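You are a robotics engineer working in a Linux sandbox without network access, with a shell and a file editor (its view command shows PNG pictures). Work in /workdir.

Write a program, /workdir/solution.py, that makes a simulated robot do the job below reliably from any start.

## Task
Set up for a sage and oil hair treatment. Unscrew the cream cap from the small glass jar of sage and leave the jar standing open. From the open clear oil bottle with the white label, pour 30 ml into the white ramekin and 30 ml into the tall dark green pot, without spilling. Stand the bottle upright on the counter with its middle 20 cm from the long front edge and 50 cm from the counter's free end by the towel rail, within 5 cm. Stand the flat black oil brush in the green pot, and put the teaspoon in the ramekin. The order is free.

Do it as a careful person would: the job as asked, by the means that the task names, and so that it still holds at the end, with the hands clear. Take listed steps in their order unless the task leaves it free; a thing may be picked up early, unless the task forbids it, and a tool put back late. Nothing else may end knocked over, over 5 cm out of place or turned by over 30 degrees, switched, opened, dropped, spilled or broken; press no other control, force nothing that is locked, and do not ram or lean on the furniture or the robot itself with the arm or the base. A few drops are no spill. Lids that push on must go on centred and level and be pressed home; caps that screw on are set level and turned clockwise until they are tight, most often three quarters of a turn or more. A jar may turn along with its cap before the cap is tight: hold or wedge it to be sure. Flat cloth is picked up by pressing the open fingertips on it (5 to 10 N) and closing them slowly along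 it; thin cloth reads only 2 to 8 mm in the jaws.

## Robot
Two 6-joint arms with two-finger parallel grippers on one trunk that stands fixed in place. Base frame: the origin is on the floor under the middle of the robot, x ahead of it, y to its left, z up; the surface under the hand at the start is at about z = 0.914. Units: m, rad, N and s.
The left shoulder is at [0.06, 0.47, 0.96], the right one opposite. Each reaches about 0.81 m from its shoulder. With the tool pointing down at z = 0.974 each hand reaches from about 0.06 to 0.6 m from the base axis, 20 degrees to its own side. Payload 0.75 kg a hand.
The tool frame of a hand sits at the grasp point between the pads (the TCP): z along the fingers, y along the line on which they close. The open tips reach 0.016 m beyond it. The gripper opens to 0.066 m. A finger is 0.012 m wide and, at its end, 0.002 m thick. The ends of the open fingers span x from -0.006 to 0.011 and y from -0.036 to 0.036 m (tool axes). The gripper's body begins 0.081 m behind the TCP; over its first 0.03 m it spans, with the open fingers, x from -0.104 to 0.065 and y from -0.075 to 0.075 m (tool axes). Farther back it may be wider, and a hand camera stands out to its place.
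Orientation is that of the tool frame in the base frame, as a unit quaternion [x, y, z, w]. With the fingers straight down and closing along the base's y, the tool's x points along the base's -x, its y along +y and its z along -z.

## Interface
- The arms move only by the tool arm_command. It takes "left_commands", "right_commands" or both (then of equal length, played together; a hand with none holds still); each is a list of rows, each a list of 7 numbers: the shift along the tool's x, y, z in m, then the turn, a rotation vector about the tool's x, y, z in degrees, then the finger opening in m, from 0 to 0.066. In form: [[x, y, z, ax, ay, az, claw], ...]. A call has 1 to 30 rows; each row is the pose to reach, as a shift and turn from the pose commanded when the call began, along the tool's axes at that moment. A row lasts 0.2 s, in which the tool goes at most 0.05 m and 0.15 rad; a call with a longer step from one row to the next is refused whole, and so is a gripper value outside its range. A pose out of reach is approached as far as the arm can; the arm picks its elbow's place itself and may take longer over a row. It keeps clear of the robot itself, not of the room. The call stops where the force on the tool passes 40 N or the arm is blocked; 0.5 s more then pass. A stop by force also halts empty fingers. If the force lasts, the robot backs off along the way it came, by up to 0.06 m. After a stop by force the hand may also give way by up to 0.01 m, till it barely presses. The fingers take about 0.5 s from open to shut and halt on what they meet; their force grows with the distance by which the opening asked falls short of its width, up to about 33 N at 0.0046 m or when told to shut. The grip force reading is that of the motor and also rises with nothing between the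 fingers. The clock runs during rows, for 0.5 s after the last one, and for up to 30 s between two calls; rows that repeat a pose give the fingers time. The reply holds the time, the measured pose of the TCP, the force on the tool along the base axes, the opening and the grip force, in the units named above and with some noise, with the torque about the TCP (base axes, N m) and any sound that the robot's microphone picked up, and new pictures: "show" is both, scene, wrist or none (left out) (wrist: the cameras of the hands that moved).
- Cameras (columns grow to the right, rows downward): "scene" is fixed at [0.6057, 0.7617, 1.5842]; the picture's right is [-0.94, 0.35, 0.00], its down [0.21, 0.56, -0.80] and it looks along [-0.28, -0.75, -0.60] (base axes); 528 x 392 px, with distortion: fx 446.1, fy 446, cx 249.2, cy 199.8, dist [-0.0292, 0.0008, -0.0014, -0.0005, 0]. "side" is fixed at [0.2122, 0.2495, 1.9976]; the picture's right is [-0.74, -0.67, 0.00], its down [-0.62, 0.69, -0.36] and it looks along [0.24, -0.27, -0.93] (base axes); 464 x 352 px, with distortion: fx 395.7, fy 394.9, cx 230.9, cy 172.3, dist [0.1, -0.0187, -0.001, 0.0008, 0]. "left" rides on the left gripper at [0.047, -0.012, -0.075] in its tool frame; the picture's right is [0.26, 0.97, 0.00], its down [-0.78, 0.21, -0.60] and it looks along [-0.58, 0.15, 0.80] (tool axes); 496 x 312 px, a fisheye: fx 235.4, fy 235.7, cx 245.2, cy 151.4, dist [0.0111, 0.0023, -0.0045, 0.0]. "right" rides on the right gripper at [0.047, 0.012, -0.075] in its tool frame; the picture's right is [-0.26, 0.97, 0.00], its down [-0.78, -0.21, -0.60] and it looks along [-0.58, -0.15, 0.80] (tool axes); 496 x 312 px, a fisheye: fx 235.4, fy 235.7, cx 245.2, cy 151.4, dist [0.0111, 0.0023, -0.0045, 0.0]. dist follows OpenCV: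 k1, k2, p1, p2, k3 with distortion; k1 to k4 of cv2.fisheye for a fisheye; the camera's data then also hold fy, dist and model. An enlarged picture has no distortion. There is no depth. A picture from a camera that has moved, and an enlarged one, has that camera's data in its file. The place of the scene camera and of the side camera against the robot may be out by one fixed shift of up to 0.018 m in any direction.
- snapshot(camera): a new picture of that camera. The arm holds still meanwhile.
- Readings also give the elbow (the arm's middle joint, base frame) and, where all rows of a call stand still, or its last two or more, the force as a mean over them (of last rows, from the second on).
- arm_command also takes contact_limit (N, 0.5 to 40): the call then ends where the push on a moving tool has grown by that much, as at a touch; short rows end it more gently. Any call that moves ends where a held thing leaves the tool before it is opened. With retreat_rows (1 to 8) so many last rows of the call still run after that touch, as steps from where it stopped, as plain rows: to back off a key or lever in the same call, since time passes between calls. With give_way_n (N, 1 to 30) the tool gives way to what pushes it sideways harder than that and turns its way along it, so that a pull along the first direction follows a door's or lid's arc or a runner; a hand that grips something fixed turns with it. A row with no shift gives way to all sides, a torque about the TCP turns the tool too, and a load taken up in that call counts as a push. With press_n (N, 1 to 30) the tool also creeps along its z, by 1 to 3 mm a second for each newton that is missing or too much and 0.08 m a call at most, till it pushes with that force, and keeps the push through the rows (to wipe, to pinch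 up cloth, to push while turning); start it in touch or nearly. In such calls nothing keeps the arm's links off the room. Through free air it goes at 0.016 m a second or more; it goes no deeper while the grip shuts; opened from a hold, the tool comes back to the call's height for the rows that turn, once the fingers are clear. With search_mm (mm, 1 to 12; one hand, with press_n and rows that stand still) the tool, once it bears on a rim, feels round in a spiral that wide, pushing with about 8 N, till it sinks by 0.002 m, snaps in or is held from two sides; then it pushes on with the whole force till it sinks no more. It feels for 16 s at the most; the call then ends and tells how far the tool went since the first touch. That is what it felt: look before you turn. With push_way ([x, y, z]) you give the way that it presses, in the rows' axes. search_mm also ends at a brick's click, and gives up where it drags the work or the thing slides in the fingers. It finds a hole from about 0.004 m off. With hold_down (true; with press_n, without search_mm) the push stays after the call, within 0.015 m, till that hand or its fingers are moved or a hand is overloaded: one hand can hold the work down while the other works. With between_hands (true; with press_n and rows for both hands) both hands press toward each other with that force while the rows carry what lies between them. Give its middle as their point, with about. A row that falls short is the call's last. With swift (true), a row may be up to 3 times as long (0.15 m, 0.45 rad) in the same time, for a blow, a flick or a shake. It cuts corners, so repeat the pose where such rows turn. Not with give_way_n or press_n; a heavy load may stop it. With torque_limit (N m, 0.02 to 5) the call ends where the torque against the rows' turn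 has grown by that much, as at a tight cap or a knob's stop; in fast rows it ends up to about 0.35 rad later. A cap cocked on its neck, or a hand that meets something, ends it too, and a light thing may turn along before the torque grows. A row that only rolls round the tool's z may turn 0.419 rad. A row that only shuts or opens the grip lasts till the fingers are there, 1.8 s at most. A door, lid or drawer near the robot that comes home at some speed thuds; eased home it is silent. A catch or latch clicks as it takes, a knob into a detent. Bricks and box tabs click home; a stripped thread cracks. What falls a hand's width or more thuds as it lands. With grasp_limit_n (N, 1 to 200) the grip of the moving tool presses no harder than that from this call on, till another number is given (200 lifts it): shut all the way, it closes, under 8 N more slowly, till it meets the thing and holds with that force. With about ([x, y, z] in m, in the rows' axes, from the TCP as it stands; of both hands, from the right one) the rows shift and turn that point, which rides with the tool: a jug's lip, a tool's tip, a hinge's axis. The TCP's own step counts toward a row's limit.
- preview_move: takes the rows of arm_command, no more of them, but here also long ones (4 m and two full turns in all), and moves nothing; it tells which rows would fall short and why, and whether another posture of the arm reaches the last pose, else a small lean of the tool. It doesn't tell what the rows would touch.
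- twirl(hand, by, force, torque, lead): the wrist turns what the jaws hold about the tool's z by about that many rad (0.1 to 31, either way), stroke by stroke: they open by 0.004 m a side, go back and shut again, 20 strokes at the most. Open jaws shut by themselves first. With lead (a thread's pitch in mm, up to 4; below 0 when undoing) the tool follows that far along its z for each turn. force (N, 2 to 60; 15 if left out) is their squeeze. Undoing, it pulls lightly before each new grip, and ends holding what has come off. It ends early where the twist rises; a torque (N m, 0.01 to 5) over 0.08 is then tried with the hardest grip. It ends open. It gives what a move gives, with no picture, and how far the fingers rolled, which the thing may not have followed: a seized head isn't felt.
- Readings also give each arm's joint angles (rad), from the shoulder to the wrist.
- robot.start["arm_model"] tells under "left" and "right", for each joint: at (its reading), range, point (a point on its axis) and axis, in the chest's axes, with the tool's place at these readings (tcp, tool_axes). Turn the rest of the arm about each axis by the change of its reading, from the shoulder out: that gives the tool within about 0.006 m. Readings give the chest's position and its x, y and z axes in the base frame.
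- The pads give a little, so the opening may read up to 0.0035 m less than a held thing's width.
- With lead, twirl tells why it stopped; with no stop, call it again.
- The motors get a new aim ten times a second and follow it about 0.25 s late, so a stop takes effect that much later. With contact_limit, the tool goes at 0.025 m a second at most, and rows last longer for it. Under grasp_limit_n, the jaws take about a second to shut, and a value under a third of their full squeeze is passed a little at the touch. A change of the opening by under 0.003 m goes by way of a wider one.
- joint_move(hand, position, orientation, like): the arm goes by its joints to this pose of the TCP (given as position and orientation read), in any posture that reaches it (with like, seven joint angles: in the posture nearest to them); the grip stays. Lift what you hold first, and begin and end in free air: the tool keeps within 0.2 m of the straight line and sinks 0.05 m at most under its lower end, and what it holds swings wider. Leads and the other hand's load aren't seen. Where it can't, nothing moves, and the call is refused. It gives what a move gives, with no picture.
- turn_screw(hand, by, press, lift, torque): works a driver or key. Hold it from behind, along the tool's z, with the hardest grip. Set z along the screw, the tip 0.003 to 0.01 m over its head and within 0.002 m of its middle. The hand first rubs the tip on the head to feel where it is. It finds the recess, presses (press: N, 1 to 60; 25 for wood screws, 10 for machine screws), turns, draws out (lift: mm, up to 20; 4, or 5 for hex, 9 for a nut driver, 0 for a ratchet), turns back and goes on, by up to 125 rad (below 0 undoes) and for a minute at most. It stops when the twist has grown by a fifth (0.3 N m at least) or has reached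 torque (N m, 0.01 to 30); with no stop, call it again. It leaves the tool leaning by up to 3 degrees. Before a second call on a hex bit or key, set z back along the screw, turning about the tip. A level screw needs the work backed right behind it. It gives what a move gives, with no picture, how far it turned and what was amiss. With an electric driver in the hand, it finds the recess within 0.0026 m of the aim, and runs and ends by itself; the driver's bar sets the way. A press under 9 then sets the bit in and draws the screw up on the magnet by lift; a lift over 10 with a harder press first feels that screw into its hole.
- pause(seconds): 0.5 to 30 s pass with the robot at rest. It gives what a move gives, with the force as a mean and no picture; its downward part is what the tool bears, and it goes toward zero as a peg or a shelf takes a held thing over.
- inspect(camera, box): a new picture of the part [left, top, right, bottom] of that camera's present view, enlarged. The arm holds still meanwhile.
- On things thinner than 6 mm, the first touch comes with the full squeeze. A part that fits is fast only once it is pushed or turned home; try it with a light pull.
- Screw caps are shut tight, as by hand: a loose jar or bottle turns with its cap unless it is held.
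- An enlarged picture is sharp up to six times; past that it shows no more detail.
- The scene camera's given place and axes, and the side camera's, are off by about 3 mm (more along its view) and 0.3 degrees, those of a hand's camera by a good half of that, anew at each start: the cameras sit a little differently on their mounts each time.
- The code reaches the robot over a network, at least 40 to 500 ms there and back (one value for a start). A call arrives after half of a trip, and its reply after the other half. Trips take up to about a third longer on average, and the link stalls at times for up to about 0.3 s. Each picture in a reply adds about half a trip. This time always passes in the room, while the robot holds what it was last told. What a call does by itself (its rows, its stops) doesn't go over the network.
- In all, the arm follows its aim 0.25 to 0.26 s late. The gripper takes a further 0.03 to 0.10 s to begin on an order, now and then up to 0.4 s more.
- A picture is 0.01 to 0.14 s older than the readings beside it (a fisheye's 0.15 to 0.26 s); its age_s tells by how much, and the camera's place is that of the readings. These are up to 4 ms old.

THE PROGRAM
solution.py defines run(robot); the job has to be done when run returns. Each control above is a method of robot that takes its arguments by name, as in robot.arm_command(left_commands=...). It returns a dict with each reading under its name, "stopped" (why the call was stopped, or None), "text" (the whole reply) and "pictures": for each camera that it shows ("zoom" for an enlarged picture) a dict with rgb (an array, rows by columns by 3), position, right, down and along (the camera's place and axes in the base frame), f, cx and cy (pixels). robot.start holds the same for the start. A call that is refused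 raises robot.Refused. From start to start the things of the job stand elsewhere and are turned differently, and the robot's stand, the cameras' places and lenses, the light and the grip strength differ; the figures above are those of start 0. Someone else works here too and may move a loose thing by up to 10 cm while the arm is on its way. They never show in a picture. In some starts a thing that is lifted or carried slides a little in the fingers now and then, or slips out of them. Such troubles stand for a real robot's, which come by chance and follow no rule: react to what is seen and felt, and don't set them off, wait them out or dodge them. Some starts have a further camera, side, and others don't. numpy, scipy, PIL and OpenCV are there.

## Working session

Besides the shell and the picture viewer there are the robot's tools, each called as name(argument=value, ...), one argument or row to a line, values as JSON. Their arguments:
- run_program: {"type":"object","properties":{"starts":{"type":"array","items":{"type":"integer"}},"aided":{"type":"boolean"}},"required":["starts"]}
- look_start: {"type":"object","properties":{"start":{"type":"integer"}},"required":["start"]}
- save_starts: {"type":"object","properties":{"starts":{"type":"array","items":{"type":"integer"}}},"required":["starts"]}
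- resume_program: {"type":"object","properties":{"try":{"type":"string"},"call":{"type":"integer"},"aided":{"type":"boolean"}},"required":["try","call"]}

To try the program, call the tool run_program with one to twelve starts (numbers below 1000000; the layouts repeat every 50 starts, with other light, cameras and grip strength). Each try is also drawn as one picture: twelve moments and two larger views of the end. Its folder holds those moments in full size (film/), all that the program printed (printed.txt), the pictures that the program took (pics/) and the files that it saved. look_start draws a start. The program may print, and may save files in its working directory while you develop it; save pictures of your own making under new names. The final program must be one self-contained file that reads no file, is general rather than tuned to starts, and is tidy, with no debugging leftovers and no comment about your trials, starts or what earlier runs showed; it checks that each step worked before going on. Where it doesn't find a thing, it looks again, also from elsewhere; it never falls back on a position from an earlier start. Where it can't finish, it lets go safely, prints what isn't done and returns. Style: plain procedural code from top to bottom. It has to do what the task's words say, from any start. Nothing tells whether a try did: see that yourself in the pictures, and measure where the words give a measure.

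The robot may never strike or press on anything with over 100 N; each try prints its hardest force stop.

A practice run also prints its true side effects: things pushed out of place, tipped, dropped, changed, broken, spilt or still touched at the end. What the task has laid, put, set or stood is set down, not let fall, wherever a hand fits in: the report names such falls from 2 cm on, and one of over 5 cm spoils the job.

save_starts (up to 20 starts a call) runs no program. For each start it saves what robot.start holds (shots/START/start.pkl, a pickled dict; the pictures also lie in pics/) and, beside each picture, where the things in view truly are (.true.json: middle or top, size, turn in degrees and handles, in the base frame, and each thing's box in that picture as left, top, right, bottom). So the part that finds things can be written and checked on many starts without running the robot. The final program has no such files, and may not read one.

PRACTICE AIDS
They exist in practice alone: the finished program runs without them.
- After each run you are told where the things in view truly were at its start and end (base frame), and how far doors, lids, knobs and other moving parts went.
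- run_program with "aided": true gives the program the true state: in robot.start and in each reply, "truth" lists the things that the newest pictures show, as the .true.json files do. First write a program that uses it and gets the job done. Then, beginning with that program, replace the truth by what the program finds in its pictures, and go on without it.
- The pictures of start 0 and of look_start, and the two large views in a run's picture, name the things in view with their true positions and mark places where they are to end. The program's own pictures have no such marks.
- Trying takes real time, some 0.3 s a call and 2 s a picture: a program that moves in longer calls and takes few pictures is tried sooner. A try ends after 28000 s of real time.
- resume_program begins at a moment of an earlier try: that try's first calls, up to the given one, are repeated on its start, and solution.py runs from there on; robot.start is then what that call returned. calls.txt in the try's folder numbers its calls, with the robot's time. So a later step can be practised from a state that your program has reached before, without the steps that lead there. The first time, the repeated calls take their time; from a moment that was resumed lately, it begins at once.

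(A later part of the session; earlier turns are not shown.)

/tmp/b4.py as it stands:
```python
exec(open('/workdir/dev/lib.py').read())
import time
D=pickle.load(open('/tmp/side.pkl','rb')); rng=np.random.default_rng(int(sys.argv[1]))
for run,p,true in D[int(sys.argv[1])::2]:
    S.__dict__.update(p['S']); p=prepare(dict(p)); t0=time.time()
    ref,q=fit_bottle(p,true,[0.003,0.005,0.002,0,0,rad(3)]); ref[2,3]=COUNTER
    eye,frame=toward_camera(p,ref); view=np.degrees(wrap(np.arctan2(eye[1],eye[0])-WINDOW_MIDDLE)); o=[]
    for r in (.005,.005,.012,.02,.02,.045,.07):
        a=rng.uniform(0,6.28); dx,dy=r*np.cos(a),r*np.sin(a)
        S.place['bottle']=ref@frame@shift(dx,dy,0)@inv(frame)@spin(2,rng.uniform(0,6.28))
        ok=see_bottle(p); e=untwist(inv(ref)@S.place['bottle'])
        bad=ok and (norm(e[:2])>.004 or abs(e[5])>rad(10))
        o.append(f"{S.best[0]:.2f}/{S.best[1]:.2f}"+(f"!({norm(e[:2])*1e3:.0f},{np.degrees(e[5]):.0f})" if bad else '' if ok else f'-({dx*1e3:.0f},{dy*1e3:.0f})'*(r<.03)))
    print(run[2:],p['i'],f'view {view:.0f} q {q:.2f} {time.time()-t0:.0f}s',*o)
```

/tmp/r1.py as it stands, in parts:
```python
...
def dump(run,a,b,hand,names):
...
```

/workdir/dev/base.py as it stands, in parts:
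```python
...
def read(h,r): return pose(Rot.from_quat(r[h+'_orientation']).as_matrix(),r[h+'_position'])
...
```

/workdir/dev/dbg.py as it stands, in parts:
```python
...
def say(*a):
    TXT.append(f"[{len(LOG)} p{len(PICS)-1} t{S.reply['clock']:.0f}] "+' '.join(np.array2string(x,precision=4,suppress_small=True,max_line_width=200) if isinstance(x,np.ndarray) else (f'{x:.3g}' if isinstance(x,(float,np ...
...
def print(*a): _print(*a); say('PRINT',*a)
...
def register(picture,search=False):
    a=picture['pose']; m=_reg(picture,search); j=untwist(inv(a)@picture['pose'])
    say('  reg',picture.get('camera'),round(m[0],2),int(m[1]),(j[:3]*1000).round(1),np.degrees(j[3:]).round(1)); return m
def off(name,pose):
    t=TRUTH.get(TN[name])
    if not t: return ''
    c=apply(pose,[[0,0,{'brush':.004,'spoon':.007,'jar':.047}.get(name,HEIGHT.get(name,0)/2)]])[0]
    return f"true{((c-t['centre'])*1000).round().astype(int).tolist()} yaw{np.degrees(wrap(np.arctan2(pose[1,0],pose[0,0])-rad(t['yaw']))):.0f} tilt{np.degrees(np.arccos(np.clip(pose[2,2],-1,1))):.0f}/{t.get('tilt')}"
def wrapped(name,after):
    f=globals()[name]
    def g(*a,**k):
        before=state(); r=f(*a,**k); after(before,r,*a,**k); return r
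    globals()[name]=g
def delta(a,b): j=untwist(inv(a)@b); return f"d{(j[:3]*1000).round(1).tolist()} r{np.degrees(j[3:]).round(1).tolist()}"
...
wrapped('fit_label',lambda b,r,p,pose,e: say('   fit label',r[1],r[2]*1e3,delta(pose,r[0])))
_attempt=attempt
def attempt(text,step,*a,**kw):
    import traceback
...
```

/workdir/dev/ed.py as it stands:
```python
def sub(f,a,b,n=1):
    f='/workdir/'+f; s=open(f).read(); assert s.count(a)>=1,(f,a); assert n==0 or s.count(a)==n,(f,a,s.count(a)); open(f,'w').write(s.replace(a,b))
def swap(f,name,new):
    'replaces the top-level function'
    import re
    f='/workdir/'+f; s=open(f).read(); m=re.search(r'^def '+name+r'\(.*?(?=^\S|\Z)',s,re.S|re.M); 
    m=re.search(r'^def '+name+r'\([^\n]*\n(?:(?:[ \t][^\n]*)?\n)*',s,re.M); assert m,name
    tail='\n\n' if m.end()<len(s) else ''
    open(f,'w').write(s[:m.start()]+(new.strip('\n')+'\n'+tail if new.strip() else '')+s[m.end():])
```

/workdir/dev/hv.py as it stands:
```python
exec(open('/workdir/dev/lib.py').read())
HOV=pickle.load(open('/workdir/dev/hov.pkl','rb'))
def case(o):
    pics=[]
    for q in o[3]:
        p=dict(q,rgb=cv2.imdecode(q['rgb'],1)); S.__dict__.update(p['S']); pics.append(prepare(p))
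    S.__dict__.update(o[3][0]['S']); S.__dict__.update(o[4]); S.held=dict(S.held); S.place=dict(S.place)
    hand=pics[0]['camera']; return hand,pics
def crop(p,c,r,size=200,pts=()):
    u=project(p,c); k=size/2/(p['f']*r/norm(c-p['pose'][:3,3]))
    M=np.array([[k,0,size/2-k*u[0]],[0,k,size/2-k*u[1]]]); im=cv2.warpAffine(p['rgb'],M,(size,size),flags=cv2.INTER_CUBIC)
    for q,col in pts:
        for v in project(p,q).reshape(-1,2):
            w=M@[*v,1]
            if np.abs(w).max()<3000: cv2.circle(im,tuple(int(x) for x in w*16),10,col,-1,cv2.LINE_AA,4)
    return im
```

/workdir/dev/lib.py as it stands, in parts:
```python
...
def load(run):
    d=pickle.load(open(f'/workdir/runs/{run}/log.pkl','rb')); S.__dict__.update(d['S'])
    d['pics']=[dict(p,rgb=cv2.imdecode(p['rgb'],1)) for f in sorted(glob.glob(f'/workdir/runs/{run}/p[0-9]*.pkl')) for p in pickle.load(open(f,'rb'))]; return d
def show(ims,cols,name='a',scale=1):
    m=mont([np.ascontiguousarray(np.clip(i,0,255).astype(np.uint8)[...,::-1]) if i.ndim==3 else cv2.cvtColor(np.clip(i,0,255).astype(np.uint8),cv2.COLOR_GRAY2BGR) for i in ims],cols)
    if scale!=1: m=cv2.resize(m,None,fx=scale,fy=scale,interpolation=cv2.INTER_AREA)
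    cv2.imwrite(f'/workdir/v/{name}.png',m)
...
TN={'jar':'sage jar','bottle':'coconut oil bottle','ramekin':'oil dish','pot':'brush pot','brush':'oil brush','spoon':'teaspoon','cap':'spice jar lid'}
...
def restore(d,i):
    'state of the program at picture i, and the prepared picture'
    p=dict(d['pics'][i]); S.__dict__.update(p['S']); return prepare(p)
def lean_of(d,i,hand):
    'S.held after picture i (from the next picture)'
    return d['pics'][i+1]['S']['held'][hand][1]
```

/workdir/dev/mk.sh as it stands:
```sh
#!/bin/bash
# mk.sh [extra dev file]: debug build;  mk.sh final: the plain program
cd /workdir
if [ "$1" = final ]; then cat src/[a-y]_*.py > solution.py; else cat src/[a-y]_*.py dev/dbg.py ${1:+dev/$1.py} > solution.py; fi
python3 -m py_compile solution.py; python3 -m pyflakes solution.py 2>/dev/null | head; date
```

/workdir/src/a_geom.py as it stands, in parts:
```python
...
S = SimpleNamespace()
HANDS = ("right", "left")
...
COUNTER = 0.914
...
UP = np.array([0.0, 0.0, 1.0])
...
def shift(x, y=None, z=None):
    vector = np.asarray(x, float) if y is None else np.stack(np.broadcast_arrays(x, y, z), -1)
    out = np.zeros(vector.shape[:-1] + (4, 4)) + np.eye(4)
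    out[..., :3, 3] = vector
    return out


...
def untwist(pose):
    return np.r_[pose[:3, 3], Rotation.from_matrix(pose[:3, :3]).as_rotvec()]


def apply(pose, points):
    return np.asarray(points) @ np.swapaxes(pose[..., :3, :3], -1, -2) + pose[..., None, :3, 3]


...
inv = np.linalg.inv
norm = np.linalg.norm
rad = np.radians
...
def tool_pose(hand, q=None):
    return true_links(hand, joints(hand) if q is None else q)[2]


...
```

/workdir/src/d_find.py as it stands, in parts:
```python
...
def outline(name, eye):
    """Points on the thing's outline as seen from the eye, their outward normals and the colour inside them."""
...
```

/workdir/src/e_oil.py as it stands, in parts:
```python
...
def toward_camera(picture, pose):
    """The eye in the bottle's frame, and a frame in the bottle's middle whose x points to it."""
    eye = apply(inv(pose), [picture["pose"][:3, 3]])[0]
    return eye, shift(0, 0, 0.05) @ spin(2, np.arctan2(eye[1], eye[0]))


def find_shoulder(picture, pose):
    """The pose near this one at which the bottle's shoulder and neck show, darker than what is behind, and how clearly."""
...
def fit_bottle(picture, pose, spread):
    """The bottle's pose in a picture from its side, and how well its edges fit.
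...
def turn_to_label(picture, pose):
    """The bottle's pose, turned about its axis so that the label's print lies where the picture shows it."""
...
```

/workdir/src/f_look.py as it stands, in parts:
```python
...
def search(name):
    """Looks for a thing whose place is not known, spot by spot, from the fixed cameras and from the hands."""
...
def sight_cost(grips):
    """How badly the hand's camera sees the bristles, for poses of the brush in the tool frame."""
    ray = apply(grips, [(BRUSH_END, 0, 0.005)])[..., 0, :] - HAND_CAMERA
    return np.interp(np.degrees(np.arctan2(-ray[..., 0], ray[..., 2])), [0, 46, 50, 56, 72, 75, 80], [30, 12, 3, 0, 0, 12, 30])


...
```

View /workdir/v/a.png

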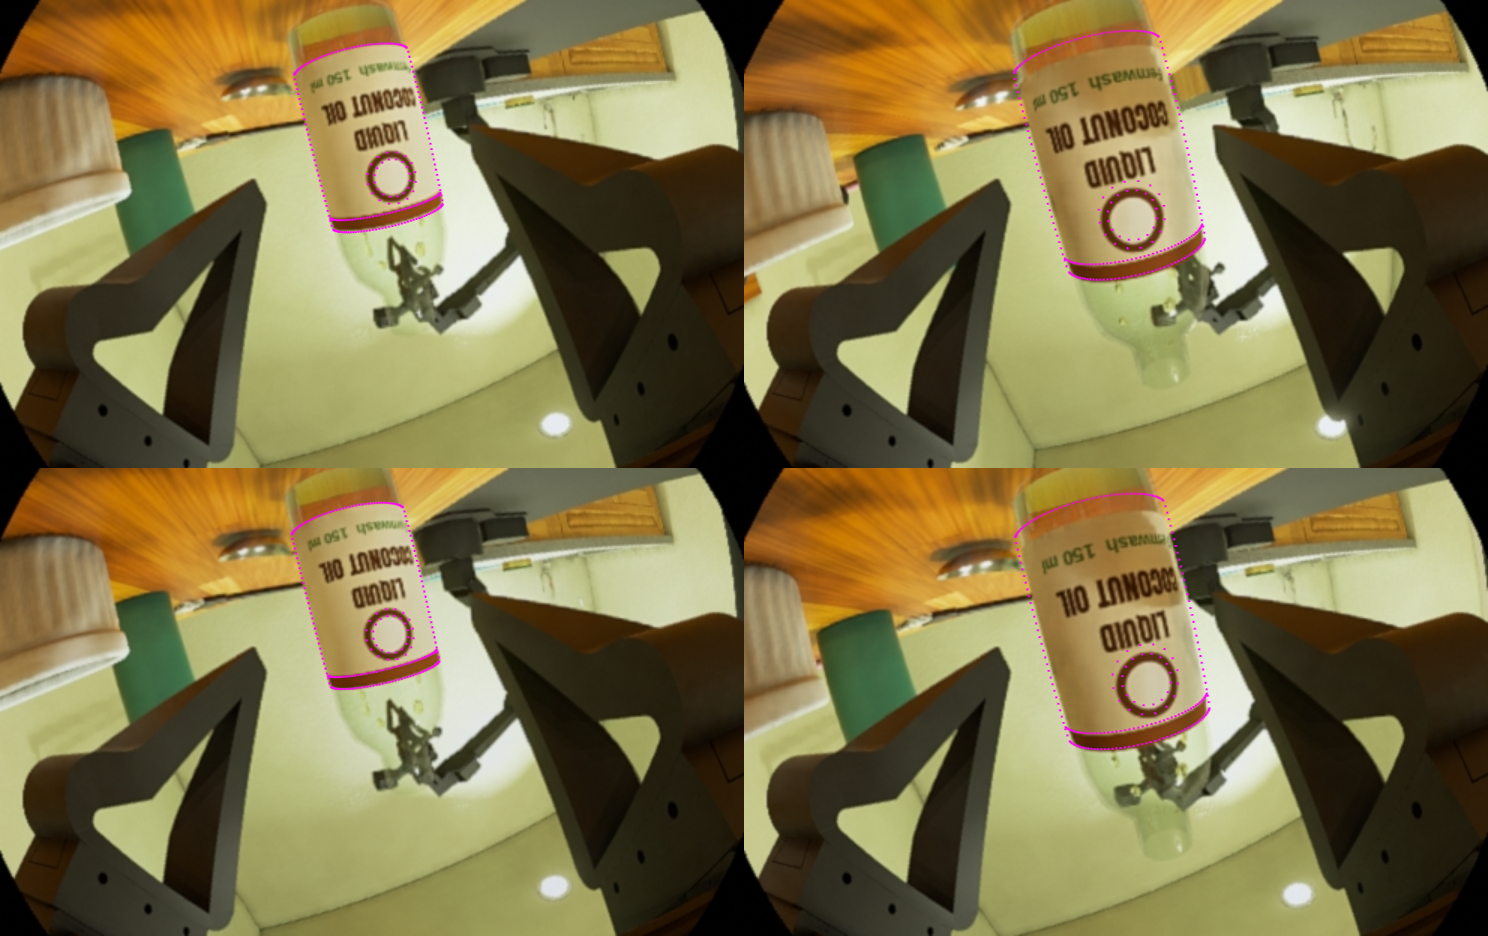

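```bash
cd /workdir && cat dev/mkside.py dev/b4.py; ls -la dev/*.pkl
```

```text
exec(open('/workdir/dev/lib.py').read())
out=[]
for run in sorted(os.listdir('/workdir/runs')):
    if run[:3]<'012' or not os.path.exists(f'/workdir/runs/{run}/log.pkl'): continue
    d=load(run)
    for p in d['pics']:
        if p['camera'] in HANDS and 'bottle' in p['S']['place'] and not p['S']['held'] and ('_exp' in p['why'] or 'look_at' in p['why']):
            S.__dict__.update(p['S']); t=p['truth']['coconut oil bottle']
            loc=apply(inv(tool_pose(p['camera'])),[t['centre']])[0]
            if abs(loc[1])<.03 and .02<loc[2]<.09 and abs(tool_pose(p['camera'])[2,2])<.6 and not t.get('tilt'):
                e=np.mean([p['S']['place'][k][:2,3]-p['truth'][TN[k]]['centre'][:2] for k in('pot','ramekin') if k in p['S']['place']],0)
                out.append((run,p,shift(*(t['centre'][:2]+e),COUNTER)@spin(2,rad(t['yaw']))))
pickle.dump(out,open('/tmp/side.pkl','wb')); print(len(out))
exec(open('/workdir/dev/lib.py').read())
import time
D=pickle.load(open('/tmp/side.pkl','rb')); k=int(sys.argv[1]); n=bad=miss=0
if len(sys.argv)>2: exec(open(sys.argv[2]).read())
for j,(run,p,true) in list(enumerate(D))[k::2]:
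    rng=np.random.default_rng(j)
    S.__dict__.update(p['S']); p=prepare(dict(p)); t0=time.time()
    ref,q=fit_bottle(p,true,[0.003,0.005,0.002,0,0,rad(3)]); ref[2,3]=COUNTER
    eye,frame=toward_camera(p,ref); view=np.degrees(wrap(np.arctan2(eye[1],eye[0])-WINDOW_MIDDLE)); o=[]
    for r in (.004,.008,.016,.06):
        a=rng.uniform(0,6.28); dx,dy=r*np.cos(a),r*np.sin(a)
        S.place['bottle']=ref@frame@shift(dx,dy,0)@inv(frame)@spin(2,rng.uniform(0,6.28))
        ok=see_bottle(p); e=untwist(inv(ref)@S.place['bottle']); n+=1
        if ok and (norm(e[:2])>.004 or abs(e[5])>rad(10)): bad+=1; o.append(f"r{r} !({norm(e[:2])*1e3:.0f},{np.degrees(e[5]):.0f})")
        if not ok and r<.03: miss+=1; o.append(f'r{r} -({dx*1e3:.0f},{dy*1e3:.0f})')
    if o: print(run[1:],p['i'],f'view {view:.0f} q {q:.2f}',*o)
print('n',n,'bad',bad,'miss',miss)
-rw-r--r-- 1 agent agent  33121200 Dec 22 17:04 dev/hov.pkl
-rw-r--r-- 1 agent agent     18572 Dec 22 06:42 dev/layouts.pkl
-rw-r--r-- 1 agent agent 139366333 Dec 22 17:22 dev/lev.pkl
```

```bash
cd /workdir && python3 dev/mkside.py && cat > /tmp/o1.py <<'EOF'
def see_bottle(picture):
    pose, outline_shows = find_shoulder(picture, S.place["bottle"])
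    best = 0
    for wide in (1, 1, 2.5):
        trial, quality = fit_bottle(picture, turn_to_label(picture, pose), [0.004 * wide, 0.001, 0.002 * wide, 0, 0, rad(5)])
        if quality > best or wide == 1: pose, best = trial, quality
    if best < max(0.8, 1.5 - outline_shows):
        return False
    pose[2, 3] = COUNTER
    S.place["bottle"], S.label_known = pose, True
    return True
EOF
(python3 dev/b4.py 0 > v/o1.txt & python3 dev/b4.py 0 /tmp/o1.py > v/o2.txt; wait); cat v/o1.txt v/o2.txt; cat > /tmp/a.py <<'EOF'
exec(open('/workdir/dev/hv.py').read()); exec(open('/tmp/o1.py').read())
d=load('015_start27')
for i in (58,64):
    p=restore(d,i); S.place=dict(S.place); a=S.place['bottle']; print(see_bottle(p),(S.place['bottle']-a)[:3,3])
EOF
python3 /tmp/a.py
```

```text
115
13_start21 21 view 53 q 0.91 r0.016 !(5,-4)
14_start33 96 view -86 q 0.91 r0.016 -(1,16)
15_start27 58 view -178 q 0.94 r0.016 -(16,4)
15_start27 64 view -168 q 0.94 r0.004 -(0,4) r0.016 -(-8,14)
n 232 bad 1 miss 4
13_start21 21 view 53 q 0.91 r0.016 !(5,-4)
15_start27 58 view -178 q 0.94 r0.016 -(16,4)
15_start27 64 view -168 q 0.94 r0.016 -(-8,14)
15_start33 58 view 163 q 0.95 r0.06 !(90,161)
n 232 bad 2 miss 2
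False [0. 0. 0.]
False [0. 0. 0.]
```

```bash
cd /workdir && cat > /tmp/a.py <<'EOF'
exec(open('/workdir/dev/hv.py').read())
d=load('015_start27')
for i in (58,64):
    p=restore(d,i); S.place=dict(S.place); a=S.place['bottle']; F=toward_camera(p,a)[1]
    def rel(b): j=untwist(inv(a@F)@b@F); return (j[:3]*1e3).round(1).tolist(),np.degrees(j[3:]).round(1).tolist()
    ref,q=fit_bottle(p,a,[0.003,0.005,0.002,0,0,rad(3)]); print('ref',rel(ref),q)
    pose,sh=find_shoulder(p,a); print('shoulder',rel(pose))
    for sp in ([.004,.001,.002],[.004,.002,.002],[.004,.003,.003],[.006,.002,.004]):
        b=pose
        for _ in range(2): b,q=fit_bottle(p,turn_to_label(p,b),sp+[0,0,rad(5)])
        print(sp,rel(b),q)
    b,q=fit_bottle(p,a,[.004,.001,.002,0,0,rad(5)]); print('from known',rel(b),q)
EOF
python3 /tmp/a.py
```

```text
ref ([-1.5, -0.2, 3.7], [0.0, 0.0, 0.6]) 0.9393644332885742
shoulder ([0.0, 0.0, -0.0], [0.0, 0.0, 0.0])
[0.004, 0.001, 0.002] ([3.3, -0.2, 0.7], [0.0, 0.0, -0.2]) 0.7825711965560913
[0.004, 0.002, 0.002] ([3.3, -0.2, 0.7], [0.0, 0.0, 1.1]) 0.7855216860771179
[0.004, 0.003, 0.003] ([-1.5, -0.2, 3.7], [0.0, 0.0, 1.7]) 0.9393084645271301
[0.006, 0.002, 0.004] ([3.3, -0.1, 0.7], [0.0, 0.0, 1.0]) 0.7832452058792114
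from known ([4.2, -0.2, 0.2], [0.0, 0.0, 3.7]) 0.7417095303535461
ref ([0.5, -0.3, 3.1], [0.0, 0.0, 0.6]) 0.9402658939361572
shoulder ([0.0, 0.0, -0.0], [0.0, 0.0, 0.0])
[0.004, 0.001, 0.002] ([6.4, -0.5, -0.2], [0.0, 0.0, 2.9]) 0.7852566242218018
[0.004, 0.002, 0.002] ([0.6, -0.3, 3.1], [0.0, 0.0, 0.8]) 0.9407347440719604
[0.004, 0.003, 0.003] ([0.5, -0.3, 3.1], [0.0, 0.0, 0.7]) 0.9407460689544678
[0.006, 0.002, 0.004] ([0.5, -0.3, 3.2], [0.0, 0.0, 1.1]) 0.9407877922058107
from known ([6.4, -0.5, -0.1], [0.0, 0.0, 6.5]) 0.7835862636566162
```

```bash
cd /workdir && cat > /tmp/o1.py <<'EOF'
def see_bottle(picture):
    """Measures the standing bottle and its label in a picture from its side. Tells whether it is there."""
    spread = [0.004, 0.001, 0.002, 0, 0, rad(5)]
    rough, outline_shows = find_shoulder(picture, S.place["bottle"])
    pose = turn_to_label(picture, fit_bottle(picture, turn_to_label(picture, rough), spread)[0])
    starts = [pose] + [shift(rough[:3, 3] - pose[:3, 3] + z * UP) @ pose for z in (-0.003, 0.003)]
    pose, quality = max((fit_bottle(picture, start, spread) for start in starts), key=lambda pair: pair[1])
    if quality < max(0.8, 1.5 - outline_shows):
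        return False
    pose[2, 3] = COUNTER
    S.place["bottle"], S.label_known = pose, True
    return True
EOF
(python3 dev/b4.py 0 /tmp/o1.py > v/o1.txt & python3 dev/b4.py 1 /tmp/o1.py > v/o2.txt; wait); cat v/o1.txt v/o2.txt; python3 dev/b4.py 1
```

```text
13_start21 21 view 53 q 0.91 r0.016 !(5,-4)
15_start33 58 view 163 q 0.95 r0.06 !(89,162)
n 232 bad 2 miss 0
n 228 bad 0 miss 0
14_start43 22 view -7 q 0.94 r0.004 !(8,10) r0.016 !(8,10)
14_start7 21 view 142 q 0.93 r0.004 -(-0,4)
14_start7 29 view -77 q 0.89 r0.016 -(3,16)
n 228 bad 2 miss 2
```

```bash
cd /workdir && python3 - <<'EOF'
exec(open('/workdir/dev/ed.py').read())
swap('src/f_look.py','see_bottle',open('/tmp/o1.py').read())
s=open('/tmp/o1.py').read().replace("    if quality <","    QS.append((quality,outline_shows,r,norm((pose-ref)[:2,3])))\n    if quality <")
open('/tmp/o2.py','w').write("QS=[]\nimport atexit\natexit.register(lambda: pickle.dump(QS,open(f'/tmp/qs{k}.pkl','wb')))\n"+s)
EOF
(python3 dev/b4.py 0 /tmp/o2.py > v/o1.txt & python3 dev/b4.py 1 /tmp/o2.py > v/o2.txt; wait); python3 - <<'EOF'
import pickle,numpy as np
np.set_printoptions(precision=3,suppress=True)
Q=np.array(pickle.load(open('/tmp/qs0.pkl','rb'))+pickle.load(open('/tmp/qs1.pkl','rb')))
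g=Q[Q[:,3]<.005]; b=Q[Q[:,3]>.012]
print(len(g),len(b)); print(g[np.argsort(g[:,0])[:8]]); print(g[np.argsort(g[:,0]+g[:,1])[:6]]); print(b[np.argsort(-b[:,0]-b[:,1])[:8]])
EOF
```

```text
344 114
[[0.874 0.943 0.016 0.   ]
 [0.875 0.981 0.008 0.   ]
 [0.875 0.997 0.004 0.   ]
 [0.875 0.878 0.008 0.   ]
 [0.877 0.896 0.016 0.   ]
 [0.877 0.91  0.004 0.   ]
 [0.878 0.722 0.004 0.001]
 [0.878 0.726 0.016 0.   ]]
[[0.89  0.63  0.016 0.   ]
 [0.88  0.701 0.008 0.   ]
 [0.893 0.703 0.004 0.   ]
 [0.878 0.722 0.004 0.001]
 [0.878 0.726 0.016 0.   ]
 [0.893 0.713 0.008 0.   ]]
[[0.855 0.674 0.06  0.089]
 [0.921 0.502 0.06  0.058]
 [0.829 0.592 0.06  0.043]
 [0.79  0.57  0.06  0.077]
 [0.674 0.685 0.06  0.031]
 [0.869 0.465 0.06  0.074]
 [0.684 0.649 0.06  0.075]
 [0.658 0.638 0.06  0.076]]
```

```bash
cd /workdir && python3 - <<'EOF'
exec(open('/workdir/dev/ed.py').read())
sub('src/f_look.py','max(0.8, 1.5 - outline_shows)','max(0.83, 1.55 - outline_shows)')
sub('dev/dbg.py',"_attempt=attempt\n","""wrapped('see_bristles',lambda b,r,hand,p: say('BRISTLES',r,delta(b['held'][hand][1],S.held[hand][1]),off('brush',tool_pose(hand)@S.held[hand][1]),'end',((apply(tool_pose(hand)@S.held[hand][1],[(.1,0,.005)])[0]-S.place['pot'][:3,3])*1e3).round()))
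wrapped('leaning_in',lambda b,r,name,v,p: say('LEAN',name,r[1],len(p)))
_attempt=attempt
""")
open('/workdir/dev/only_brush.py','w').write("SKIP=('pour','stand the bottle','teaspoon','unscrew','jar back')\n")
EOF
bash dev/mk.sh only_brush
```

```text
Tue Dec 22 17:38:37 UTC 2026
```

run_program(
  starts=[27,33,5,32,6,40],
  aided=true,
)

```text
start 27: the program ran to its end; ended at 152 s after 75 calls; force stops 0; side effects: none; picture: runs/016_start27/film.png
truly, at the start (base frame, m): sage jar middle [0.523, -0.313, 0.961], turned -170.0 degrees; coconut oil bottle middle [0.495, -0.185, 0.984], turned -23.0 degrees; oil dish middle [0.534, -0.042, 0.937], turned -80.0 degrees; brush pot middle [0.537, 0.11, 0.964], turned -177.0 degrees; counter front top [0.435, -0.45, 0.914], turned -180.0 degrees; oil brush middle [0.449, 0.257, 0.918], turned -39.0 degrees; teaspoon middle [0.393, 0.059, 0.921], turned -36.0 degrees; spice jar lid middle [0.523, -0.313, 1.005], turned -170.0 degrees
truly, at the end (base frame, m): sage jar middle [0.523, -0.313, 0.961], turned -170.0 degrees; coconut oil bottle middle [0.495, -0.185, 0.984], turned -23.0 degrees; oil dish middle [0.534, -0.042, 0.937], turned -80.0 degrees; brush pot middle [0.537, 0.11, 0.964], turned -177.0 degrees; counter front top [0.435, -0.45, 0.914], turned -180.0 degrees; oil brush middle [0.548, 0.09, 1.013], turned 119.0 degrees; teaspoon middle [0.393, 0.059, 0.921], turned -36.0 degrees; spice jar lid middle [0.523, -0.313, 1.005], turned -170.0 degrees
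truly, parts that move: black clip lever turns from 0 (shut) to 34 (open) degrees: -0 at the start, -0 to -0 on the way, -0 at the end; pink clip lever turns from 0 (shut) to 34 (open) degrees: -0 at the start, -0 to -0 on the way, -0 at the end; teal clip lever turns from 0 (shut) to 34 (open) degrees: -0 at the start, -0 to -0 on the way, -0 at the end; brown claw clip wing turns from 0 (shut) to 58 (open) degrees: -0 at the start, -0 to -0 on the way, -0 at the end; top end chest drawer slides from 0 (shut) to 455 (open) mm: 0 at the start, 0 to 0 on the way, 0 at the end; curling iron clamp turns from 0 (shut) to 24 (open) degrees: -0 at the start, -0 to -0 on the way, -0 at the end; second end chest drawer slides from 0 (shut) to 455 (open) mm: 0 at the start, 0 to 0 on the way, 0 at the end; curling iron dial turns from 0 (shut) to 240 (open) degrees: 0 at the start, 0 to 0 on the way, 0 at the end
Not done: pour 30 ml into the ramekin; pour 30 ml into the pot; stand the bottle at its place; put the teaspoon in the ramekin; unscrew the jar's cap; put the jar back.

start 33: the program ran to its end; ended at 158 s after 76 calls; force stops 0; side effects: none; picture: runs/016_start33/film.png
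truly, at the start (base frame, m): sage jar middle [0.517, -0.291, 0.961], turned -112.0 degrees; coconut oil bottle middle [0.555, -0.208, 0.984], turned -81.0 degrees; oil dish middle [0.594, -0.053, 0.937], turned 135.0 degrees; brush pot middle [0.462, 0.065, 0.964], turned 19.0 degrees; counter front top [0.485, -0.5, 0.914], turned -180.0 degrees; oil brush middle [0.517, 0.17, 0.918], turned -165.0 degrees; teaspoon middle [0.475, -0.115, 0.921], turned -105.0 degrees; spice jar lid middle [0.517, -0.291, 1.005], turned -112.0 degrees
truly, at the end (base frame, m): sage jar middle [0.517, -0.291, 0.961], turned -112.0 degrees; coconut oil bottle middle [0.555, -0.208, 0.984], turned -81.0 degrees; oil dish middle [0.594, -0.053, 0.937], turned 135.0 degrees; brush pot middle [0.462, 0.065, 0.964], turned 19.0 degrees; counter front top [0.485, -0.5, 0.914], turned -180.0 degrees; oil brush middle [0.485, 0.068, 1.013], turned -172.0 degrees; teaspoon middle [0.475, -0.115, 0.921], turned -105.0 degrees; spice jar lid middle [0.517, -0.291, 1.005], turned -112.0 degrees
truly, parts that move: black clip lever turns from 0 (shut) to 34 (open) degrees: -0 at the start, -0 to -0 on the way, -0 at the end; pink clip lever turns from 0 (shut) to 34 (open) degrees: -0 at the start, -0 to -0 on the way, -0 at the end; teal clip lever turns from 0 (shut) to 34 (open) degrees: -0 at the start, -0 to -0 on the way, -0 at the end; top end chest drawer slides from 0 (shut) to 455 (open) mm: 0 at the start, 0 to 0 on the way, 0 at the end; curling iron clamp turns from 0 (shut) to 24 (open) degrees: -0 at the start, -0 to -0 on the way, -0 at the end; second end chest drawer slides from 0 (shut) to 455 (open) mm: 0 at the start, 0 to 0 on the way, 0 at the end; curling iron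 dial turns from 0 (shut) to 240 (open) degrees: 0 at the start, 0 to 0 on the way, 0 at the end
Not done: pour 30 ml into the ramekin; pour 30 ml into the pot; stand the bottle at its place; put the teaspoon in the ramekin; unscrew the jar's cap; put the jar back.

start 5: the program ran to its end; ended at 202 s after 119 calls; force stops 0; side effects: none; picture: runs/016_start5/film.png
truly, at the start (base frame, m): sage jar middle [0.494, -0.121, 0.961], turned -63.0 degrees; coconut oil bottle middle [0.616, -0.177, 0.984], turned 71.0 degrees; oil dish middle [0.587, 0.095, 0.937], turned -82.0 degrees; brush pot middle [0.617, 0.229, 0.964], turned -66.0 degrees; counter front top [0.535, -0.35, 0.914], turned -180.0 degrees; oil brush middle [0.584, 0.345, 0.918], turned 159.0 degrees; teaspoon middle [0.484, 0.119, 0.921], turned -77.0 degrees; spice jar lid middle [0.494, -0.121, 1.005], turned -63.0 degrees
truly, at the end (base frame, m): sage jar middle [0.494, -0.121, 0.961], turned -63.0 degrees; coconut oil bottle middle [0.616, -0.177, 0.984], turned 71.0 degrees; oil dish middle [0.587, 0.095, 0.937], turned -82.0 degrees; brush pot middle [0.617, 0.229, 0.964], turned -66.0 degrees; counter front top [0.535, -0.35, 0.914], turned -180.0 degrees; oil brush middle [0.638, 0.239, 1.013], turned -155.0 degrees; teaspoon middle [0.484, 0.119, 0.921], turned -77.0 degrees
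truly, parts that move: pink clip lever turns from 0 (shut) to 34 (open) degrees: -0 at the start, -0 to -0 on the way, -0 at the end; black clip lever turns from 0 (shut) to 34 (open) degrees: -0 at the start, -0 to -0 on the way, -0 at the end; teal clip lever turns from 0 (shut) to 34 (open) degrees: -0 at the start, -0 to -0 on the way, -0 at the end; brown claw clip wing turns from 0 (shut) to 58 (open) degrees: -0 at the start, -0 to -0 on the way, -0 at the end; top end chest drawer slides from 0 (shut) to 455 (open) mm: 0 at the start, 0 to 0 on the way, 0 at the end; curling iron clamp turns from 0 (shut) to 24 (open) degrees: -0 at the start, -0 to -0 on the way, -0 at the end; curling iron dial turns from 0 (shut) to 240 (open) degrees: 0 at the start, 0 to 0 on the way, 0 at the end
Not done: pour 30 ml into the ramekin; pour 30 ml into the pot; stand the bottle at its place; put the teaspoon in the ramekin; unscrew the jar's cap; put the jar back.

start 32: the program ran to its end; ended at 190 s after 130 calls; force stops 0; side effects: none; picture: runs/016_start32/film.png
truly, at the start (base frame, m): sage jar middle [0.555, -0.303, 0.961], turned 172.0 degrees; coconut oil bottle middle [0.601, -0.09, 0.984], turned -1.0 degrees; oil dish middle [0.489, -0.009, 0.937], turned 38.0 degrees; brush pot middle [0.593, 0.125, 0.964], turned -12.0 degrees; counter front top [0.535, -0.45, 0.914], turned -180.0 degrees; oil brush middle [0.569, 0.23, 0.918], turned 160.0 degrees; teaspoon middle [0.477, -0.154, 0.921], turned -54.0 degrees; spice jar lid middle [0.555, -0.303, 1.005], turned 172.0 degrees
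truly, at the end (base frame, m): sage jar middle [0.555, -0.303, 0.961], turned 172.0 degrees; coconut oil bottle middle [0.601, -0.09, 0.984], turned -1.0 degrees; oil dish middle [0.489, -0.009, 0.937], turned 38.0 degrees; brush pot middle [0.593, 0.125, 0.964], turned -12.0 degrees; counter front top [0.535, -0.45, 0.914], turned -180.0 degrees; oil brush middle [0.616, 0.121, 1.013], turned 170.0 degrees; teaspoon middle [0.477, -0.154, 0.921], turned -54.0 degrees; spice jar lid middle [0.555, -0.303, 1.005], turned 172.0 degrees
truly, parts that move: black clip lever turns from 0 (shut) to 34 (open) degrees: -0 at the start, -0 to -0 on the way, -0 at the end; pink clip lever turns from 0 (shut) to 34 (open) degrees: -0 at the start, -0 to -0 on the way, -0 at the end; teal clip lever turns from 0 (shut) to 34 (open) degrees: -0 at the start, -0 to -0 on the way, -0 at the end; top end chest drawer slides from 0 (shut) to 455 (open) mm: 0 at the start, 0 to 0 on the way, 0 at the end; curling iron clamp turns from 0 (shut) to 24 (open) degrees: -0 at the start, -0 to -0 on the way, -0 at the end; second end chest drawer slides from 0 (shut) to 455 (open) mm: 0 at the start, 0 to 0 on the way, 0 at the end; curling iron dial turns from 0 (shut) to 240 (open) degrees: 0 at the start, 0 to 0 on the way, 0 at the end
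Not done: pour 30 ml into the ramekin; pour 30 ml into the pot; stand the bottle at its place; put the teaspoon in the ramekin; unscrew the jar's cap; put the jar back.

start 6: the program ran to its end; ended at 136 s after 77 calls; force stops 0; side effects: none; picture: runs/016_start6/film.png
truly, at the start (base frame, m): sage jar middle [0.454, -0.375, 0.961], turned -115.0 degrees; coconut oil bottle middle [0.498, -0.23, 0.984], turned -118.0 degrees; oil dish middle [0.489, 0.039, 0.937], turned -96.0 degrees; brush pot middle [0.383, 0.09, 0.964], turned -126.0 degrees; counter front top [0.435, -0.5, 0.914], turned -180.0 degrees; oil brush middle [0.435, 0.178, 0.918], turned 1.0 degrees; teaspoon middle [0.388, -0.11, 0.921], turned 33.0 degrees; spice jar lid middle [0.454, -0.375, 1.005], turned -115.0 degrees
truly, at the end (base frame, m): sage jar middle [0.454, -0.375, 0.961], turned -115.0 degrees; coconut oil bottle middle [0.498, -0.23, 0.984], turned -118.0 degrees; oil dish middle [0.489, 0.039, 0.937], turned -96.0 degrees; brush pot middle [0.383, 0.09, 0.964], turned -126.0 degrees; counter front top [0.435, -0.5, 0.914], turned -180.0 degrees; oil brush middle [0.381, 0.067, 1.014], turned 87.0 degrees; teaspoon middle [0.388, -0.11, 0.921], turned 33.0 degrees; spice jar lid middle [0.454, -0.375, 1.005], turned -115.0 degrees
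truly, parts that move: black clip lever turns from 0 (shut) to 34 (open) degrees: -0 at the start, -0 to -0 on the way, -0 at the end; pink clip lever turns from 0 (shut) to 34 (open) degrees: -0 at the start, -0 to -0 on the way, -0 at the end; teal clip lever turns from 0 (shut) to 34 (open) degrees: -0 at the start, -0 to -0 on the way, -0 at the end; curling iron clamp turns from 0 (shut) to 24 (open) degrees: -0 at the start, -0 to -0 on the way, -0 at the end; top end chest drawer slides from 0 (shut) to 455 (open) mm: 0 at the start, 0 to 0 on the way, 0 at the end; second end chest drawer slides from 0 (shut) to 455 (open) mm: 0 at the start, 0 to 0 on the way, 0 at the end
Not done: pour 30 ml into the ramekin; pour 30 ml into the pot; stand the bottle at its place; put the teaspoon in the ramekin; unscrew the jar's cap; put the jar back.

start 40: the program ran to its end; ended at 155 s after 79 calls; force stops 0; side effects: none; picture: runs/016_start40/film.png
truly, at the start (base frame, m): sage jar middle [0.443, -0.292, 0.961], turned -171.0 degrees; coconut oil bottle middle [0.5, -0.17, 0.984], turned -39.0 degrees; oil dish middle [0.54, -0.008, 0.937], turned -82.0 degrees; brush pot middle [0.382, 0.119, 0.964], turned 21.0 degrees; counter front top [0.435, -0.45, 0.914], turned -180.0 degrees; oil brush middle [0.399, 0.233, 0.918], turned 157.0 degrees; teaspoon middle [0.419, -0.006, 0.921], turned 54.0 degrees; spice jar lid middle [0.443, -0.292, 1.005], turned -171.0 degrees
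truly, at the end (base frame, m): sage jar middle [0.443, -0.292, 0.961], turned -171.0 degrees; coconut oil bottle middle [0.5, -0.17, 0.984], turned -39.0 degrees; oil dish middle [0.54, -0.008, 0.937], turned -82.0 degrees; brush pot middle [0.382, 0.119, 0.964], turned 21.0 degrees; counter front top [0.435, -0.45, 0.914], turned -180.0 degrees; oil brush middle [0.401, 0.132, 1.013], turned -148.0 degrees; teaspoon middle [0.419, -0.006, 0.921], turned 54.0 degrees; spice jar lid middle [0.443, -0.292, 1.005], turned -171.0 degrees
truly, parts that move: black clip lever turns from 0 (shut) to 34 (open) degrees: -0 at the start, -0 to -0 on the way, -0 at the end; pink clip lever turns from 0 (shut) to 34 (open) degrees: -0 at the start, -0 to -0 on the way, -0 at the end; teal clip lever turns from 0 (shut) to 34 (open) degrees: -0 at the start, -0 to -0 on the way, -0 at the end; brown claw clip wing turns from 0 (shut) to 58 (open) degrees: -0 at the start, -0 to -0 on the way, -0 at the end; curling iron clamp turns from 0 (shut) to 24 (open) degrees: -0 at the start, -0 to -0 on the way, -0 at the end; curling iron dial turns from 0 (shut) to 240 (open) degrees: 0 at the start, 0 to 0 on the way, 0 at the end
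Not done: pour 30 ml into the ramekin; pour 30 ml into the pot; stand the bottle at its place; put the teaspoon in the ramekin; unscrew the jar's cap; put the jar back.
```

```bash
cd /workdir; for r in runs/016_*; do echo $r; grep -E "BRISTLES|LEAN|PRINT While|SEARCH|MOVED|^real" $r/trace.txt | cut -c1-170; done; cat > /tmp/a.py <<'EOF'
exec(open('/workdir/dev/hv.py').read())
ims=[]
for run in sorted(glob.glob('/workdir/runs/016_*')):
    d=load(run.split('/')[-1]); ids=[p['i'] for p in d['pics'] if p['why'][0]=='enters_pot']
    for i in ids[-2:]:
        p=restore(d,i); h=p['camera']; pose=tool_pose(h)@lean_of(d,i,h) if h in d['pics'][i+1]['S']['held'] else tool_pose(h)@S.held[h][1]
        ims.append(crop(p,apply(pose,[[.075,0,.005]])[0],.06,230,[(apply(pose,outline('brush',apply(inv(pose),[p['pose'][:3,3]])[0])[0]),(255,0,255))]))
    p=[p for p in d['pics'] if p['camera']=='scene'][-1]; ims.append(crop(p,S.place['pot'][:3,3]+.08*UP,.13,230))
show(ims,6)
EOF
python3 /tmp/a.py
```

```text
runs/016_start27
[53 p22 t114] BRISTLES True d[-3.0, -0.3, 0.0] r[0.0, -0.0, -0.5] true[3, 1, 0] yaw-1 tilt1/0 end [-10.  80.  37.]
[58 p24 t125] BRISTLES True d[0.1, 0.0, 0.3] r[0.0, -0.5, -0.0] true[2, 1, 1] yaw-4 tilt79/80 end [ -2.   8. 120.]
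[65 p26 t131] BRISTLES True d[0.0, -0.0, 0.0] r[-0.0, -0.0, -0.0] true[3, 1, 1] yaw-4 tilt79/80 end [ -0.  10. 115.]
[68 p27 t135] BRISTLES True d[-0.0, 0.3, -0.0] r[0.0, 0.0, 0.5] true[1, 0, 1] yaw-2 tilt79/80 end [-4.  6. 82.]
[74 p28 t151] LEAN brush 0.842 1
[75 p29 t151] LEAN brush 0.841 1
real 228 cpu 19 poured {'ramekin': 0.0, 'pot': 0.0}
runs/016_start32
[103 p34 t157] BRISTLES True d[-0.0, -0.3, 0.0] r[0.0, 0.0, -0.5] true[-3, -3, -1] yaw-1 tilt2/1 end [-165.   26.   33.]
[107 p37 t164] BRISTLES True d[-0.0, -0.0, 0.0] r[0.0, -0.0, -0.0] true[2, 5, -7] yaw-7 tilt79/78 end [ -9.   1. 119.]
[117 p40 t170] BRISTLES True d[-0.0, -0.0, 0.0] r[0.0, -0.0, -0.0] true[2, 4, -7] yaw-5 tilt79/78 end [ -9.  -1. 117.]
[121 p41 t174] BRISTLES True d[0.1, 0.0, 0.7] r[0.0, -1.0, -0.0] true[1, 4, -7] yaw-5 tilt78/79 end [-10.  -0.  84.]
[128 p43 t189] LEAN brush 0.981 2
[130 p45 t189] LEAN brush 0.982 2
real 287 cpu 24 poured {'ramekin': 0.0, 'pot': 0.0}
runs/016_start33
[55 p22 t123] BRISTLES True d[2.8, -0.7, -1.0] r[-0.2, 1.5, -1.0] true[-10, -1, 0] yaw-1 tilt1/0 end [-51.  77.  29.]
[59 p24 t130] BRISTLES True d[-0.5, 0.7, -2.4] r[0.2, 3.5, 1.0] true[-1, 0, -6] yaw-2 tilt83/81 end [  0.  -2. 117.]
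[66 p26 t137] BRISTLES True d[0.0, 0.0, -0.0] r[-0.0, 0.0, -0.0] true[-1, 0, -5] yaw-2 tilt79/78 end [ -7.  -3. 120.]
[69 p27 t141] BRISTLES True d[-0.1, 0.0, -0.7] r[0.0, 1.0, 0.0] true[-1, 1, -6] yaw-1 tilt80/78 end [-7. -2. 82.]
[75 p28 t157] LEAN brush 0.99 1
[76 p29 t157] LEAN brush 0.99 1
real 244 cpu 21 poured {'ramekin': 0.0, 'pot': 0.0}
runs/016_start40
[58 p22 t121] BRISTLES True d[0.2, 0.5, 2.2] r[-0.1, -2.0, 0.5] true[-5, -1, 1] yaw1 tilt1/0 end [-77. 154.  36.]
[61 p24 t128] BRISTLES True d[0.0, -0.0, 0.0] r[0.0, -0.0, -0.0] true[2, -3, 0] yaw4 tilt79/80 end [ -9.  -2. 118.]
[66 p26 t132] BRISTLES True d[-0.1, -0.5, -0.5] r[0.1, 0.5, -0.5] true[2, -3, 1] yaw3 tilt79/80 end [ -6.  -3. 117.]
[69 p27 t136] BRISTLES True d[-0.0, 0.5, 0.0] r[-0.1, -0.0, 0.5] true[2, -4, 0] yaw5 tilt79/80 end [-5. -5. 82.]
[78 p28 t154] LEAN brush 0.825 1
[79 p29 t154] LEAN brush 0.861 1
real 244 cpu 23 poured {'ramekin': 0.0, 'pot': 0.0}
runs/016_start5
[95 p34 t168] BRISTLES True d[-2.9, -0.3, 0.6] r[0.0, -1.0, -0.5] true[-6, 4, 0] yaw-1 tilt1/0 end [-128.   25.   33.]
[99 p37 t175] BRISTLES True d[2.5, -0.7, -2.4] r[-0.1, 3.5, -1.0] true[-4, 6, 1] yaw-10 tilt82/83 end [ -3.   3. 116.]
[105 p40 t179] BRISTLES True d[-0.0, -0.3, -0.0] r[0.0, 0.0, -0.5] true[-4, 6, 2] yaw-10 tilt79/80 end [ -8.  -3. 116.]
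[108 p41 t183] BRISTLES True d[-0.1, 0.7, -0.3] r[-0.1, 0.5, 1.0] true[-4, 6, 1] yaw-5 tilt80/81 end [-4. -5. 84.]
[117 p43 t200] LEAN brush 0.981 2
[119 p45 t200] LEAN brush 0.982 2
real 317 cpu 26 poured {'ramekin': 0.0, 'pot': 0.0}
runs/016_start6
[54 p24 t105] BRISTLES True d[3.0, -0.0, 0.0] r[-0.0, 0.0, 0.0] true[13, 1, 0] yaw-0 tilt0/1 end [164.  91.  31.]
[58 p27 t112] BRISTLES True d[-0.7, 0.7, -4.7] r[-0.2, 3.0, 0.5] true[0, -1, -8] yaw3 tilt82/81 end [ -0.   2. 118.]
[64 p30 t116] BRISTLES True d[0.0, -0.0, -0.0] r[0.0, 0.0, 0.0] true[0, -2, -6] yaw4 tilt79/78 end [ -2.   9. 117.]
[67 p31 t119] BRISTLES True d[0.0, -0.0, -0.0] r[0.0, 0.0, 0.0] true[0, -1, -8] yaw4 tilt79/78 end [-4.  9. 80.]
[75 p33 t135] LEAN brush 0.966 2
[77 p35 t135] LEAN brush 0.966 2
real 230 cpu 23 poured {'ramekin': 0.0, 'pot': 0.0}
```

View /workdir/v/a.png

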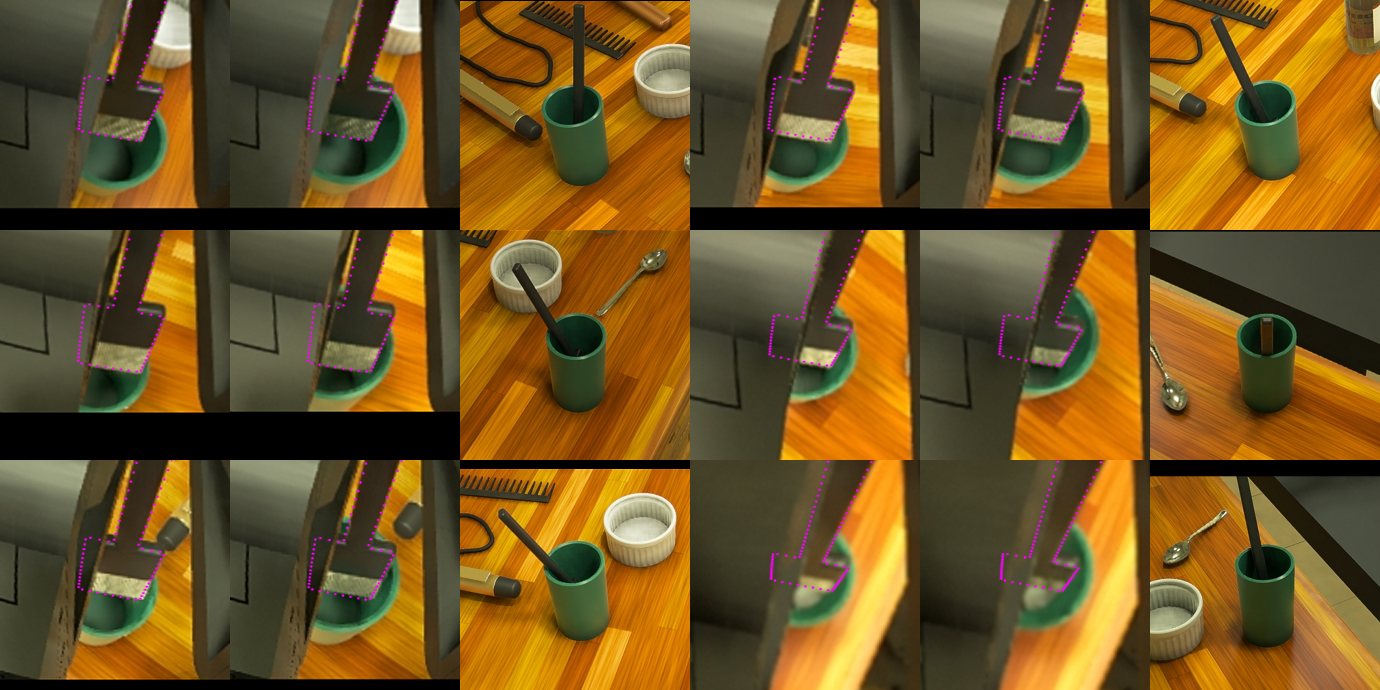

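```bash
cd /workdir && python3 - <<'EOF'
exec(open('/workdir/dev/ed.py').read())
sub('src/f_look.py','[0, 46, 50, 56, 72, 75, 80], [30, 12, 3, 0, 0, 12, 30]','[0, 52, 56, 62, 72, 75, 80], [30, 12, 2, 0, 0, 12, 30]')
EOF
cat > dev/judge.py <<'EOF'
# judge.py prefix : end state of aided runs from the logged truth, with the notable trace lines
exec(open('/workdir/dev/lib.py').read())
import re
for run in sorted(glob.glob(f'/workdir/runs/{sys.argv[1]}*')):
    if not os.path.exists(run+'/log.pkl'): print(run,'no log'); continue
    d=pickle.load(open(run+'/log.pkl','rb')); T={t['name']:t for t in d['start'].get('truth',[])}; T0=dict(T)
    for l in d['log']: T.update({t['name']:t for t in l['r'].get('truth') or []})
    c=lambda k,T=T: np.array(T[TN[k]]['centre']); e=T['counter front']['top']
    F=max(norm(l['r'][h+'_contact_force']) for l in d['log'] for h in HANDS if 'left_position' in l['r'])
    print(run[14:],'bottle %.0f tilt %s | brush %.0f z%.3f | spoon %.0f z%.3f | cap z%.3f | jar %.0f | F %.0f |'%(norm(c('bottle')[:2]-[e[0]+.065,e[1]+.28])*1e3,T[TN['bottle']].get('tilt'),norm((c('brush')-c('pot'))[:2])*1e3,c('brush')[2],norm((c('spoon')-c('ramekin'))[:2])*1e3,c('spoon')[2],c('cap')[2],norm(c('jar')-c('jar',T0))*1e3,F),{k:round(float(v),1) for k,v in d['S']['poured'].items()},'side' in d['S']['fixed'])
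    for l in open(run+'/trace.txt'):
        if re.search(r'PRINT (?!All done)|SEARCH|MOVED|LEVEL None|BRISTLES False|Traceback|REPLY',l): print('     ',l.strip()[:170])
EOF
bash dev/mk.sh; (ONLY=brush python3 dev/plan.py 0 49 > v/o1.txt 2>&1 &)
```

```text
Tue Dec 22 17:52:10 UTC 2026
```

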